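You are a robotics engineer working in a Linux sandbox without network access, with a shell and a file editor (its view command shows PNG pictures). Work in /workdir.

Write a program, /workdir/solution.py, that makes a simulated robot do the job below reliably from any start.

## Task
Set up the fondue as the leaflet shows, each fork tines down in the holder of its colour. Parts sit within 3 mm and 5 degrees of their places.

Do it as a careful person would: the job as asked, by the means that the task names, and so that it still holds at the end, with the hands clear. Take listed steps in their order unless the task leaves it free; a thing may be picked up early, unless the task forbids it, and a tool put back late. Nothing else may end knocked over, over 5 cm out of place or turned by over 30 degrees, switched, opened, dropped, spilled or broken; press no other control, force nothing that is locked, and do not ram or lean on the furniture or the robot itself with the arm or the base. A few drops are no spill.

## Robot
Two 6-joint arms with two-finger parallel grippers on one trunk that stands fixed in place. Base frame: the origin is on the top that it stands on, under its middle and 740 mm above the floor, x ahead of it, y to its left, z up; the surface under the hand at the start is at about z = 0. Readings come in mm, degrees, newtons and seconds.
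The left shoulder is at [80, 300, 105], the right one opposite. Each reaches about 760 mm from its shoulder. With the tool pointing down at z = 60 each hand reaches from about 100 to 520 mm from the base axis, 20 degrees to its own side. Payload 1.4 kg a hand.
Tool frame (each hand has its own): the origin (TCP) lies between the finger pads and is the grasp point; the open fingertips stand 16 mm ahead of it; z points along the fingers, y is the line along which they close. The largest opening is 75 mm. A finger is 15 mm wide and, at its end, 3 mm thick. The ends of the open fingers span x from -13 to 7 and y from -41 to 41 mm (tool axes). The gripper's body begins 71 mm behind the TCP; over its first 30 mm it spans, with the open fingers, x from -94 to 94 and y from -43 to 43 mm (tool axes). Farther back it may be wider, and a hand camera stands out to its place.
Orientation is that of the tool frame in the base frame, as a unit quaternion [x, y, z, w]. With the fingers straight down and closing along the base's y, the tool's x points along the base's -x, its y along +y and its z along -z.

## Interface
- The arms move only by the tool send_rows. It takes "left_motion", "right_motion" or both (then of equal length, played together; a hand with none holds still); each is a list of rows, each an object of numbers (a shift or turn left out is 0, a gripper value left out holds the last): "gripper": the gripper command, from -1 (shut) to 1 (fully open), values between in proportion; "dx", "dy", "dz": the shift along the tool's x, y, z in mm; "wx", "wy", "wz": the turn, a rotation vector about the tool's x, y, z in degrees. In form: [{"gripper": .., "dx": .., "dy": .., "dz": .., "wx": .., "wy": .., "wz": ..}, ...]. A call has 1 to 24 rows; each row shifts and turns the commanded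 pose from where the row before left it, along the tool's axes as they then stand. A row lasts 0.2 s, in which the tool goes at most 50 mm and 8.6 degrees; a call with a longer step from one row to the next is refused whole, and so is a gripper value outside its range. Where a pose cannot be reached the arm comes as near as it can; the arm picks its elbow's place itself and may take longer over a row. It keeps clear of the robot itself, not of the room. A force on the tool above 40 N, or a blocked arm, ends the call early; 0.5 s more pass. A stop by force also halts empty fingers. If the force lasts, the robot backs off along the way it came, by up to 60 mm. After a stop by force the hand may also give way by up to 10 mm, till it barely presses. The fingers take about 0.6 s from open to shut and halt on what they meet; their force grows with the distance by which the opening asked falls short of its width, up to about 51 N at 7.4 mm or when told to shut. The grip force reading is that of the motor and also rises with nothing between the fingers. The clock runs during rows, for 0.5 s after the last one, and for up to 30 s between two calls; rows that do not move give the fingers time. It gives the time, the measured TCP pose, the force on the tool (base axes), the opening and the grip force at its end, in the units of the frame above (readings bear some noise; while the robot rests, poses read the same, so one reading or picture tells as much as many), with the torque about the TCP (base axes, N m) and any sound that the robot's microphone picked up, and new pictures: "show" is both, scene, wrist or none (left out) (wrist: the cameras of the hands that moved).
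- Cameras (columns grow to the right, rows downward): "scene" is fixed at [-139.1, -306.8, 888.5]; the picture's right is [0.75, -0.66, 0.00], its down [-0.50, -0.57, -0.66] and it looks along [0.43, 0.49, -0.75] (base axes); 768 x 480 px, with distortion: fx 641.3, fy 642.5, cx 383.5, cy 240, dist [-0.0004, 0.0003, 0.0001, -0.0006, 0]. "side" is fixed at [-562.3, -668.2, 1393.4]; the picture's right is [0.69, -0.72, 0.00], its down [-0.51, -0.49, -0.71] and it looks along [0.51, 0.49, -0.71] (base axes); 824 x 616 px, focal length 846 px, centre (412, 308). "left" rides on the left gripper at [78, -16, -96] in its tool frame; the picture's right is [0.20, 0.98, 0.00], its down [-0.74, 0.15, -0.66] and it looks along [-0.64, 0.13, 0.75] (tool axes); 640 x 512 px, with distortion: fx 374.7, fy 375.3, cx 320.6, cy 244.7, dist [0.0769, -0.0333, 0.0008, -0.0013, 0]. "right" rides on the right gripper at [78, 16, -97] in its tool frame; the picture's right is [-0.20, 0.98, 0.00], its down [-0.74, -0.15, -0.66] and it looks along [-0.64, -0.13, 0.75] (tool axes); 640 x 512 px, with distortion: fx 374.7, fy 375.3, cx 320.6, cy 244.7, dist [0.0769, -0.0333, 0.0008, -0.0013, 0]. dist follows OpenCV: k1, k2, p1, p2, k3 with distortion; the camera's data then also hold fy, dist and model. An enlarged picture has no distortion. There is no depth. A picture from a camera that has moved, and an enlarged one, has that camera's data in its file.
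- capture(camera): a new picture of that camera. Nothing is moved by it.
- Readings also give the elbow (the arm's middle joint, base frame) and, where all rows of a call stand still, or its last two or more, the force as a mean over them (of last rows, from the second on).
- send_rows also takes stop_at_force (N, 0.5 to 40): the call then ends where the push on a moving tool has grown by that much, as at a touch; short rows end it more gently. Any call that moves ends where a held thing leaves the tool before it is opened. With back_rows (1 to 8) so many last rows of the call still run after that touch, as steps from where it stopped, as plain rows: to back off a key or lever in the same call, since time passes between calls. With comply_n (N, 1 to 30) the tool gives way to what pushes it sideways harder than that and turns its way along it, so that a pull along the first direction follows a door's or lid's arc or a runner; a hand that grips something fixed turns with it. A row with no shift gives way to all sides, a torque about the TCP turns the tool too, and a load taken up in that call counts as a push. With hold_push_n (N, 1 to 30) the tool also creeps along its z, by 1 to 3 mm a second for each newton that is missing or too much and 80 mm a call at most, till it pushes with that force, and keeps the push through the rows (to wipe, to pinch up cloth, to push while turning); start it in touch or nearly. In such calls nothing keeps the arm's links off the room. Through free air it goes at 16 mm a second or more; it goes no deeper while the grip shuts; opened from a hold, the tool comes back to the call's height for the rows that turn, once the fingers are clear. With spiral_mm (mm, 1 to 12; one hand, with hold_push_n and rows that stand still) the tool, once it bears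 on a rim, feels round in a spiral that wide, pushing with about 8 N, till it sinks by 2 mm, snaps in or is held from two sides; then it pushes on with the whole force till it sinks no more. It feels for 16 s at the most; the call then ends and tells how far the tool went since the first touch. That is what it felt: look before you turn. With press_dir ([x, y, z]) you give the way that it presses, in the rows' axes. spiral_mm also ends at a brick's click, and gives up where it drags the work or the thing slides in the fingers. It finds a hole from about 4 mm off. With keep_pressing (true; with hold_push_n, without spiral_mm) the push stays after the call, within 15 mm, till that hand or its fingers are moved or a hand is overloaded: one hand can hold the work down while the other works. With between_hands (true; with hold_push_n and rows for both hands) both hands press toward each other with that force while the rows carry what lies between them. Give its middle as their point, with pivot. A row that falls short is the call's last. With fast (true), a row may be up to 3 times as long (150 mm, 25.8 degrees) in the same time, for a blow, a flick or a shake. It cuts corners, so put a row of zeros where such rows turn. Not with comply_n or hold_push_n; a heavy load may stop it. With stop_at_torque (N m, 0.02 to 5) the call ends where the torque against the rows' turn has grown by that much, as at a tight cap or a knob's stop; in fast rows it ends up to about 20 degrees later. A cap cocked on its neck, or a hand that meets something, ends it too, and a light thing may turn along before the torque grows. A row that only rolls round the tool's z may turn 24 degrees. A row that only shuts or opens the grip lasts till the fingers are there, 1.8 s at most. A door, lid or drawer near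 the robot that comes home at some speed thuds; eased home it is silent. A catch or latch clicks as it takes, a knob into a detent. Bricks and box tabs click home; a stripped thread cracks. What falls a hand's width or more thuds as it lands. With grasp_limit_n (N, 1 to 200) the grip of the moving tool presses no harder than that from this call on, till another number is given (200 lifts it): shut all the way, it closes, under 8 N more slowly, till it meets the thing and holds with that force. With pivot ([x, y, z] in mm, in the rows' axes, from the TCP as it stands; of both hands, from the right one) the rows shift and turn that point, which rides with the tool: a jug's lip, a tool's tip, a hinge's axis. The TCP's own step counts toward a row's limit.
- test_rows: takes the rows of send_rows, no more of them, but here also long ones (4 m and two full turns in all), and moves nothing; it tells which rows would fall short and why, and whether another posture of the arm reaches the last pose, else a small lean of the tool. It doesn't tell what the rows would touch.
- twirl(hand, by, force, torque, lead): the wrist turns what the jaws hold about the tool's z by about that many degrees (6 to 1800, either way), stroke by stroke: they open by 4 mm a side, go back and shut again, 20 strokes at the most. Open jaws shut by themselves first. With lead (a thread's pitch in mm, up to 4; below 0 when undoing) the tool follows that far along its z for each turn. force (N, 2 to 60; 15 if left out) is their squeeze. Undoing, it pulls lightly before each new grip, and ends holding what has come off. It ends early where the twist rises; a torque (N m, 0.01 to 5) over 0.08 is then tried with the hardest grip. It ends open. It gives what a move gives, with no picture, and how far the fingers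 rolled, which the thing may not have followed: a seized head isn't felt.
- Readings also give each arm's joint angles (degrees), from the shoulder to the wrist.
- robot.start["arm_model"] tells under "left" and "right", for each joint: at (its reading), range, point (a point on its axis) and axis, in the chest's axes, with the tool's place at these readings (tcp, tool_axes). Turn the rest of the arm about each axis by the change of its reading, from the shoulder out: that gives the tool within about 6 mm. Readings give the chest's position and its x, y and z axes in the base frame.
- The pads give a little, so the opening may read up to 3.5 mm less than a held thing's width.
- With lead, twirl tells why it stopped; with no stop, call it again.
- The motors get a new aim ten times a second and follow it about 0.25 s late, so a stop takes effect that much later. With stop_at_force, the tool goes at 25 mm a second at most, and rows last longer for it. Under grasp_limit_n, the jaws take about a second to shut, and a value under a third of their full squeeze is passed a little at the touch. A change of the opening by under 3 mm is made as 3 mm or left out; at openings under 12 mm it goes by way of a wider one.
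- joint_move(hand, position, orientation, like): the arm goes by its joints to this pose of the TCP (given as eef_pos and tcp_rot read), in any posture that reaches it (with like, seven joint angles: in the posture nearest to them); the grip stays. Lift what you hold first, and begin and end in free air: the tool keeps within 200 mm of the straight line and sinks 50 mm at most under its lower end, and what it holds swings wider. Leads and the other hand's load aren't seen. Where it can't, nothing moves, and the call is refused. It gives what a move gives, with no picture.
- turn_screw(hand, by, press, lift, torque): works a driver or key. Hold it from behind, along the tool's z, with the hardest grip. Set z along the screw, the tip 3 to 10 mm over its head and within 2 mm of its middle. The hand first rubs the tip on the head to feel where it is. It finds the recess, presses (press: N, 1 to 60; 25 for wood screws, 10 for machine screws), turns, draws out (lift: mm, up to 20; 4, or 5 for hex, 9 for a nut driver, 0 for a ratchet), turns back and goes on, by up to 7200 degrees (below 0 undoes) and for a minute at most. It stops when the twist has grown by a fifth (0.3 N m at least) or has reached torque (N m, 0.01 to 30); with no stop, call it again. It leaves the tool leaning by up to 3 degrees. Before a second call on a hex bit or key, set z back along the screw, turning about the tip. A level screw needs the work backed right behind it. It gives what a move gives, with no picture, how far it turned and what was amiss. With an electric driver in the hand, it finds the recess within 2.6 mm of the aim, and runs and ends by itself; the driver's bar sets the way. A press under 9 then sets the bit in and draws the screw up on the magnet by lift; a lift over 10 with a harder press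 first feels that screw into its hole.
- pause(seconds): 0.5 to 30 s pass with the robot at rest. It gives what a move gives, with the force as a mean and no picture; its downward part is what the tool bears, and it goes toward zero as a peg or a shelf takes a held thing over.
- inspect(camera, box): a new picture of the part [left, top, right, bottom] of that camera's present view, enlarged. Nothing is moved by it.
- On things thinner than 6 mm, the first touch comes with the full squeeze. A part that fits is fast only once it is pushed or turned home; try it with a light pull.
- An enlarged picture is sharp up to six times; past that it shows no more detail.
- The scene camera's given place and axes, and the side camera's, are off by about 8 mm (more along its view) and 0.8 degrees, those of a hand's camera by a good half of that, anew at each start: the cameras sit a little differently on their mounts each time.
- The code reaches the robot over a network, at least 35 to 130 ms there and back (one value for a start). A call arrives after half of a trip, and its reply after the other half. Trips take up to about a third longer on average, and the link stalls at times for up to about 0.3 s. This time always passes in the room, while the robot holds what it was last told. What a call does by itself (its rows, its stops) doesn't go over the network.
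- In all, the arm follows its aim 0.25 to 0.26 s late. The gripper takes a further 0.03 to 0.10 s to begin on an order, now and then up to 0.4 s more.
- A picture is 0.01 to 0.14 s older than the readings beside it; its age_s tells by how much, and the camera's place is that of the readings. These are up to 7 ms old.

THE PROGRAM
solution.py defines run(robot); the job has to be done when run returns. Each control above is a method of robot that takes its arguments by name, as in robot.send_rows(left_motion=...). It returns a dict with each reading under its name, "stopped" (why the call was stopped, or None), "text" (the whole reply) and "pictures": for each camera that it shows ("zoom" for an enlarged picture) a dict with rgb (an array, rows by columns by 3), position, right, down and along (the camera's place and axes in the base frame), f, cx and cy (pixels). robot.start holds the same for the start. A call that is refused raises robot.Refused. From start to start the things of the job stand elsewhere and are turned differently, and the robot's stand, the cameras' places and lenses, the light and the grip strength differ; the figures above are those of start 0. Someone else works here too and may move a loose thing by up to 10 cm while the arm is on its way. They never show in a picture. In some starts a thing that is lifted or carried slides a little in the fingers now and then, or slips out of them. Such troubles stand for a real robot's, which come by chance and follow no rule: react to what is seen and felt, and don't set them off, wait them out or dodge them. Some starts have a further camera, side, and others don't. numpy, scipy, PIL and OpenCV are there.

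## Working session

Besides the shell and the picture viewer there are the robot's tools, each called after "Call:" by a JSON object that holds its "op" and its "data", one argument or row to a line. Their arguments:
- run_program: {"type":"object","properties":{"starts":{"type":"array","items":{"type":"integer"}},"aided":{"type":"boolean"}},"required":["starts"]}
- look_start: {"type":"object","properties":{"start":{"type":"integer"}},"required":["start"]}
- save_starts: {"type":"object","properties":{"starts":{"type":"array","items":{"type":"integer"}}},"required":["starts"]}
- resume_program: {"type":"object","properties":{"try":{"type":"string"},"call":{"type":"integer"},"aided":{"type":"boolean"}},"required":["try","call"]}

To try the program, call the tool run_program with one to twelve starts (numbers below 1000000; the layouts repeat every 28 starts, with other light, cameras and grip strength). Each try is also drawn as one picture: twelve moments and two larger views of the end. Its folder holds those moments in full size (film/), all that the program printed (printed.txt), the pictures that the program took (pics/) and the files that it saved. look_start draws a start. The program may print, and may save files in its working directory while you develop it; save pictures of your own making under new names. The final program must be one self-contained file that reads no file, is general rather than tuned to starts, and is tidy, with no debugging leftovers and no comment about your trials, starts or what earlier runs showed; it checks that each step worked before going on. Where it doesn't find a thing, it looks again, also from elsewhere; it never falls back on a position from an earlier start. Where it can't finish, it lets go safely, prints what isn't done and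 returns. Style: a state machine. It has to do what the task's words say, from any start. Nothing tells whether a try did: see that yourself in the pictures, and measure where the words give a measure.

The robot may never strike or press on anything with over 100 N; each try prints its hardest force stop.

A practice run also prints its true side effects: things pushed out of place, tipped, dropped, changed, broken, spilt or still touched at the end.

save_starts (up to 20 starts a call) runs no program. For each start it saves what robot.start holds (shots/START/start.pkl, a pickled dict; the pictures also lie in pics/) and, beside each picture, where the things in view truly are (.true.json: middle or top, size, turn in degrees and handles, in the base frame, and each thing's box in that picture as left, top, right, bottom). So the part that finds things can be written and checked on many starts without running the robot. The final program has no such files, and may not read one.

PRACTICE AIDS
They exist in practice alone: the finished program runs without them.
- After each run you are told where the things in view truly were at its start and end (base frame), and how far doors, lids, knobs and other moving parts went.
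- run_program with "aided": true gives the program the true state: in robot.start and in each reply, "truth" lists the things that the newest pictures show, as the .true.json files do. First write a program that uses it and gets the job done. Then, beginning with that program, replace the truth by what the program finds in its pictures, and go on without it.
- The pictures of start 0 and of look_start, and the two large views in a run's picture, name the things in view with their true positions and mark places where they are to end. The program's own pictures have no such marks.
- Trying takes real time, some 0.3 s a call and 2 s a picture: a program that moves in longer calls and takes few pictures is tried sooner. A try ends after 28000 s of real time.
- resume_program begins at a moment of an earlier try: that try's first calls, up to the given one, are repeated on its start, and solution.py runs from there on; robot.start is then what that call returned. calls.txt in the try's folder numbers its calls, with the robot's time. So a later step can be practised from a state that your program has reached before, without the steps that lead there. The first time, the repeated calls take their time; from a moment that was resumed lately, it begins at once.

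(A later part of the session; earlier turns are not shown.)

```bash
cd /workdir; echo; echo ------; ls runs/042_start454; cat dev/m042.py | head -60; cat dev/meas.py
```

```text
------
calls.txt
film
film.png
pics
printed.txt
solution.py
from meas import show
show({454:((378,214,83),[(444,293),(407,298),(368,295),(327,301)],[(375,189),(375,189),(376,190),(376,189),(376,189),(376,190)],-37,84),
456:((286,222,-95),[(226,143),(262,138),(302,136),(338,132)],[(288,246),(289,247),(288,246),(288,245),(288,245),(288,245)],-95,-95),
457:((447,227,-90),[(386,146),(431,147),(466,140),(504,141)],[(447,252),(447,251),(447,252),(447,253),(447,253),(447,252)],-90,91),
458:((497,477,-90),[(435,395),(477,392),(515,392),(554,391)],[(497,503),(497,502),(496,503),(497,503),(497,503),(497,503)],-90,-89),
459:((350,200,-8),[(424,129),(433,172),(435,204),(441,248)],[(326,203),(326,203),(326,204),(326,202),(326,202),(327,202)],-128,-7),
460:((330,236,-107),[(256,172),(290,159),(326,149),(363,138)],[(338,260),(338,260),(337,260),(338,261),(338,261),(338,261)],-107,74),
461:((393,214,-89),[(341,128),(379,128),(417,134),(454,136)],[(393,238),(394,238),(392,239),(392,239),(392,239),(393,239)],-89,-89),
462:((397,227,-90),[(344,143),(378,141),(414,142),(452,141)],[(397,252),(397,252),(396,252),(396,251),(396,251),(396,251)],-90,-91),
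463:((447,227,-90),[(387,142),(428,141),(465,141),(503,141)],[(447,252),(447,251),(446,252),(447,252),(447,252),(447,252)],-90,90),
464:((447,227,-90),[(389,141),(428,141),(465,141),(504,141)],[(446,252),(446,252),(447,252),(447,252),(446,252),(447,252)],-90,-90),
465:((421,215,-100),[(354,142),(390,134),(426,127),(463,120)],[(426,239),(426,239),(426,240),(427,240),(427,240),(427,240)],-100,79),
474:((366,216,-17),[(431,137),(442,172),(452,213),(463,251)],[(342,223),(343,223),(343,224),(343,223),(343,223),(344,223)],-17,-18)})
import numpy as np
def show(D):
    for s,((x,y,a),F,S,ys,yp) in D.items():
        c,n=np.cos(np.radians(a)),np.sin(np.radians(a)); R=np.array([[c,n],[-n,c]])
        f=(np.array(F)-(x,y))@R.T-[(82,v) for v in(-57,-19,19,57)]; st=(np.array(S)-(x,y))@R.T-(-25,0)
        print(s,'forks',np.linalg.norm(f,axis=1).round(1),'stack',np.linalg.norm(st,axis=1).round(1),'turn stand/pot',(ys-a+60)%120-60,(yp-a+90)%180-90)
```

View /workdir/start0/pics/000_scene.png

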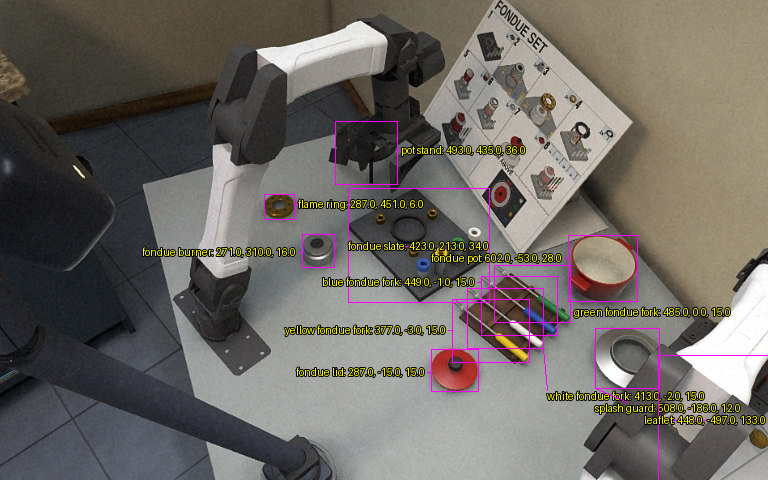

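```bash
cd /workdir; grep -nE "^(import|from) " solution.py; echo ---; grep -nEi "open\(|pickle|truth|imwrite|imread|np\.(load|save)|sys\.path|debug|todo|trial|earlier|start [0-9]|batch" solution.py; echo ---; grep -n "print(" solution.py; echo ---; sed -n 1,30p solution.py; echo ...; tail -60 solution.py
```

```text
8:import collections
9:import contextlib
10:import functools
11:import itertools
13:import cv2
14:import numpy as np
15:from scipy import ndimage
16:from scipy.sparse.csgraph import dijkstra
17:from scipy.spatial import ConvexHull, KDTree
18:from scipy.spatial.transform import Rotation
---
938:            batch = commands[first:first + 24]
939:            rows = [row(inv(a) @ b) | grip for a, b in chain([self.command, *batch])]
941:            self.command, self.stirred = batch[-1], True
1365:        for batch in np.array_split(order, len(order) // 50 + 1):
1366:            if not len(batch) or worths[batch[0]].sum() * factor[batch[0]] <= 1.1 * best[1]:
1368:            for i in batch[self.roomy(arm, q[batch])]:
1659:            for batch in np.array_split(left, len(left) // 300 + 1) if len(left) else ():
1660:                room, from_clutter = self.clearance(arm, arm.angles(stage[batch]), gap, obstacles, floor=-1.5)
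1662:                costs[batch] += np.where(least > (-2 if arm.held else 0.3), 5 * np.exp(-least / 1.5), np.inf)
1663:                costs[batch] += 0.25 * np.exp(-room.clip(0) / 6).sum(1) + 0.02 * (20 - from_clutter).clip(0, 60).sum(1)
---
1996:                print(f"Setback in {state.__name__}: {trouble}")
2130:        print("The fondue is set up.")
2133:        print("Not done:", ", ".join(thing.name for thing in (*self.stack, *self.forks) if not thing.placed))
---
"""Sets up the fondue as the leaflet shows: burner, flame ring, stand, pot, splash guard and lid, then the four forks.

The hands' cameras find each thing by its colours and fit its shape to its edges. One Kalman filter joins these fits
and so also learns where the hands and their cameras truly are. A planner picks arms, grips and clear routes; what one
arm can't finish is passed to the other, by way of the table or, for a fork, in the air. The state machine at the end
(Job) looks at the result of each step before it goes on.
"""
import collections
import contextlib
import functools
import itertools

import cv2
import numpy as np
from scipy import ndimage
from scipy.sparse.csgraph import dijkstra
from scipy.spatial import ConvexHull, KDTree
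from scipy.spatial.transform import Rotation

RAD = np.pi / 180
UP = np.array([0.0, 0.0, 1.0])


# ---------------------------------------------------------------- poses (4x4 matrices or stacks of them; mm, degrees)

def pose(R=np.eye(3), p=(0, 0, 0)):
    T = np.zeros((*np.broadcast_shapes(np.shape(R)[:-2], np.shape(p)[:-1]), 4, 4))
    T[..., :3, :3], T[..., :3, 3], T[..., 3, 3] = R, p, 1
    return T

...
        self.look(arm)
        return self.check

    def check(self):
        self.sight(self.thing, 1.3)
        if self.thing in self.covers:
            self.sight(self.pot, 1.6)
            self.verify(self.pot, self.pot.allowed + 0.15)
        self.verify(self.thing, self.thing.allowed)
        return self.choose

    def review(self):
        outer = [*self.stack[2:], *self.forks]
        for thing in outer:
            self.belief.loosen(thing.slots, self.CLOSING)
        for self.thing in reversed(outer):
            self.sight(self.thing, 2)
        for self.thing in outer:
            self.verify(self.thing, min(self.thing.allowed + 0.25, 1))
        return self.finish

    def recover(self):
        if not self.awake:
            return self.wake
        for arm in self.arms:
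            arm.rest(3, 0 if arm.held else None)
            if arm.held and arm.gap < max(arm.grip.width - 10, 0.8):
                self.lose(arm)
            if arm.held:
                self.belief.hand_over(arm.held, arm.tool)
                arm.bear(arm.held)
                self.regrip = arm.grip.kind != "take" and self.setbacks[arm.held] % 4 == 3
            if self.room_to_move(arm, arm.aimed()[None])[0][0] < 10:
                rise = arm.held.depth + HOVER if arm.held else 40
                arm.swing([self.raised(arm, arm.aimed(), arm.tool.T[2, 3] + rise * share) for share in (0.3, 0.6, 1)], 0.3)
        return self.choose

    def finish(self):
        for arm in self.arms:
            self.park(arm)
        print("The fondue is set up.")

    def give_up(self):
        print("Not done:", ", ".join(thing.name for thing in (*self.stack, *self.forks) if not thing.placed))
        for arm in self.arms:
            with contextlib.suppress(*self.troubles):
                if arm.held:
                    self.put_away(arm, False)
            with contextlib.suppress(*self.troubles):
                if arm.held:
                    arm.slide(up(-carry(arm.held.world, arm.held.shape.surface)[:, 2].min()) @ arm.tool.world, stop_at_force=8)
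            with contextlib.suppress(*self.troubles):
                if arm.held:
                    self.belief.hand_over(arm.held, None)
                    self.withdraw(arm, arm.held, arm.grip, arm.grip.opening)
                self.park(arm)


def run(robot):
    Job(robot).run()
```

```bash
cd /workdir; for d in runs/042_*; do echo "== $d"; cat $d/printed.txt; done; cd dev; python3 m042.py
```

```text
== runs/042_start454
Setback in place: the pot is not in its seat
Setback in place: the pot is not in its seat
Setback in place: the pot is not in its seat
The fondue is set up.
== runs/042_start456
The fondue is set up.
== runs/042_start457
Setback in pick: the flame ring is not where it was
The fondue is set up.
== runs/042_start458
Setback in place: the flame ring or its seat is not where it was
Setback in place: the flame ring or its seat is not where it was
Setback in place: the stand does not go down
Setback in place: the stand does not go down
Setback in place: the stand does not go down
The fondue is set up.
== runs/042_start459
The fondue is set up.
== runs/042_start460
The fondue is set up.
== runs/042_start461
The fondue is set up.
== runs/042_start462
Setback in pick: stopped in row 7 (left hand): the held thing left the tool; the commanded pose is now the measured one
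Setback in place: stopped in row 5 (left hand): the held thing left the tool; the commanded pose is now the measured one
Setback in place: stopped in row 14 (left hand): the held thing left the tool; the commanded pose is now the measured one
Setback in pick: the fingers don't get round the white fork
The fondue is set up.
== runs/042_start463
The fondue is set up.
== runs/042_start464
Setback in pick: stopped in row 7 (left hand): the held thing left the tool; the commanded pose is now the measured one
Setback in place: stopped in row 10 (left hand): the held thing left the tool; the commanded pose is now the measured one
The fondue is set up.
== runs/042_start465
Setback in place: the flame ring or its seat is not where it was
Setback in place: stopped in row 5 (left hand): the held thing left the tool; the commanded pose is now the measured one
The fondue is set up.
== runs/042_start474
Setback in pick: stopped in row 11 (right hand): the held thing left the tool; the commanded pose is now the measured one
The fondue is set up.
454 forks [4.6 4.9 2.9 4.6] stack [0.2 0.2 1.3 1.1 1.1 1.3] turn stand/pot 0 1
456 forks [4.5 4.5 5.  4.1] stack [0.9 0.8 0.9 1.9 1.9 1.9] turn stand/pot 0 0
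457 forks [4.1 3.6 5.  4. ] stack [0. 1. 0. 1. 1. 0.] turn stand/pot 0 1
458 forks [5.  3.2 3.2 4. ] stack [1.  0.  1.4 1.  1.  1. ] turn stand/pot 0 1
459 forks [3.2 5.  3.6 3.5] stack [0.9 0.9 0.9 1.7 1.7 2.3] turn stand/pot 0 1
460 forks [5.  4.7 3.5 3.8] stack [0.7 0.7 0.3 1.3 1.3 1.3] turn stand/pot 0 1
461 forks [4.7 5.1 3.9 3.9] stack [1.1 1.7 0.6 0.6 0.6 0.4] turn stand/pot 0 0
462 forks [4.5 4.  3.6 4.5] stack [0.  0.  1.  1.4 1.4 1.4] turn stand/pot 0 -1
463 forks [4.2 4.  4.1 4.1] stack [0. 1. 1. 0. 0. 0.] turn stand/pot 0 0
464 forks [4.1 4.  4.1 4. ] stack [1. 1. 0. 0. 1. 0.] turn stand/pot 0 0
465 forks [4.  4.  4.  4.3] stack [0.9 0.9 0.8 1.7 1.7 1.7] turn stand/pot 0 -1
474 forks [3.3 3.6 3.5 4.9] stack [0.3 1.  1.1 1.  1.  1.9] turn stand/pot 0 -1
```

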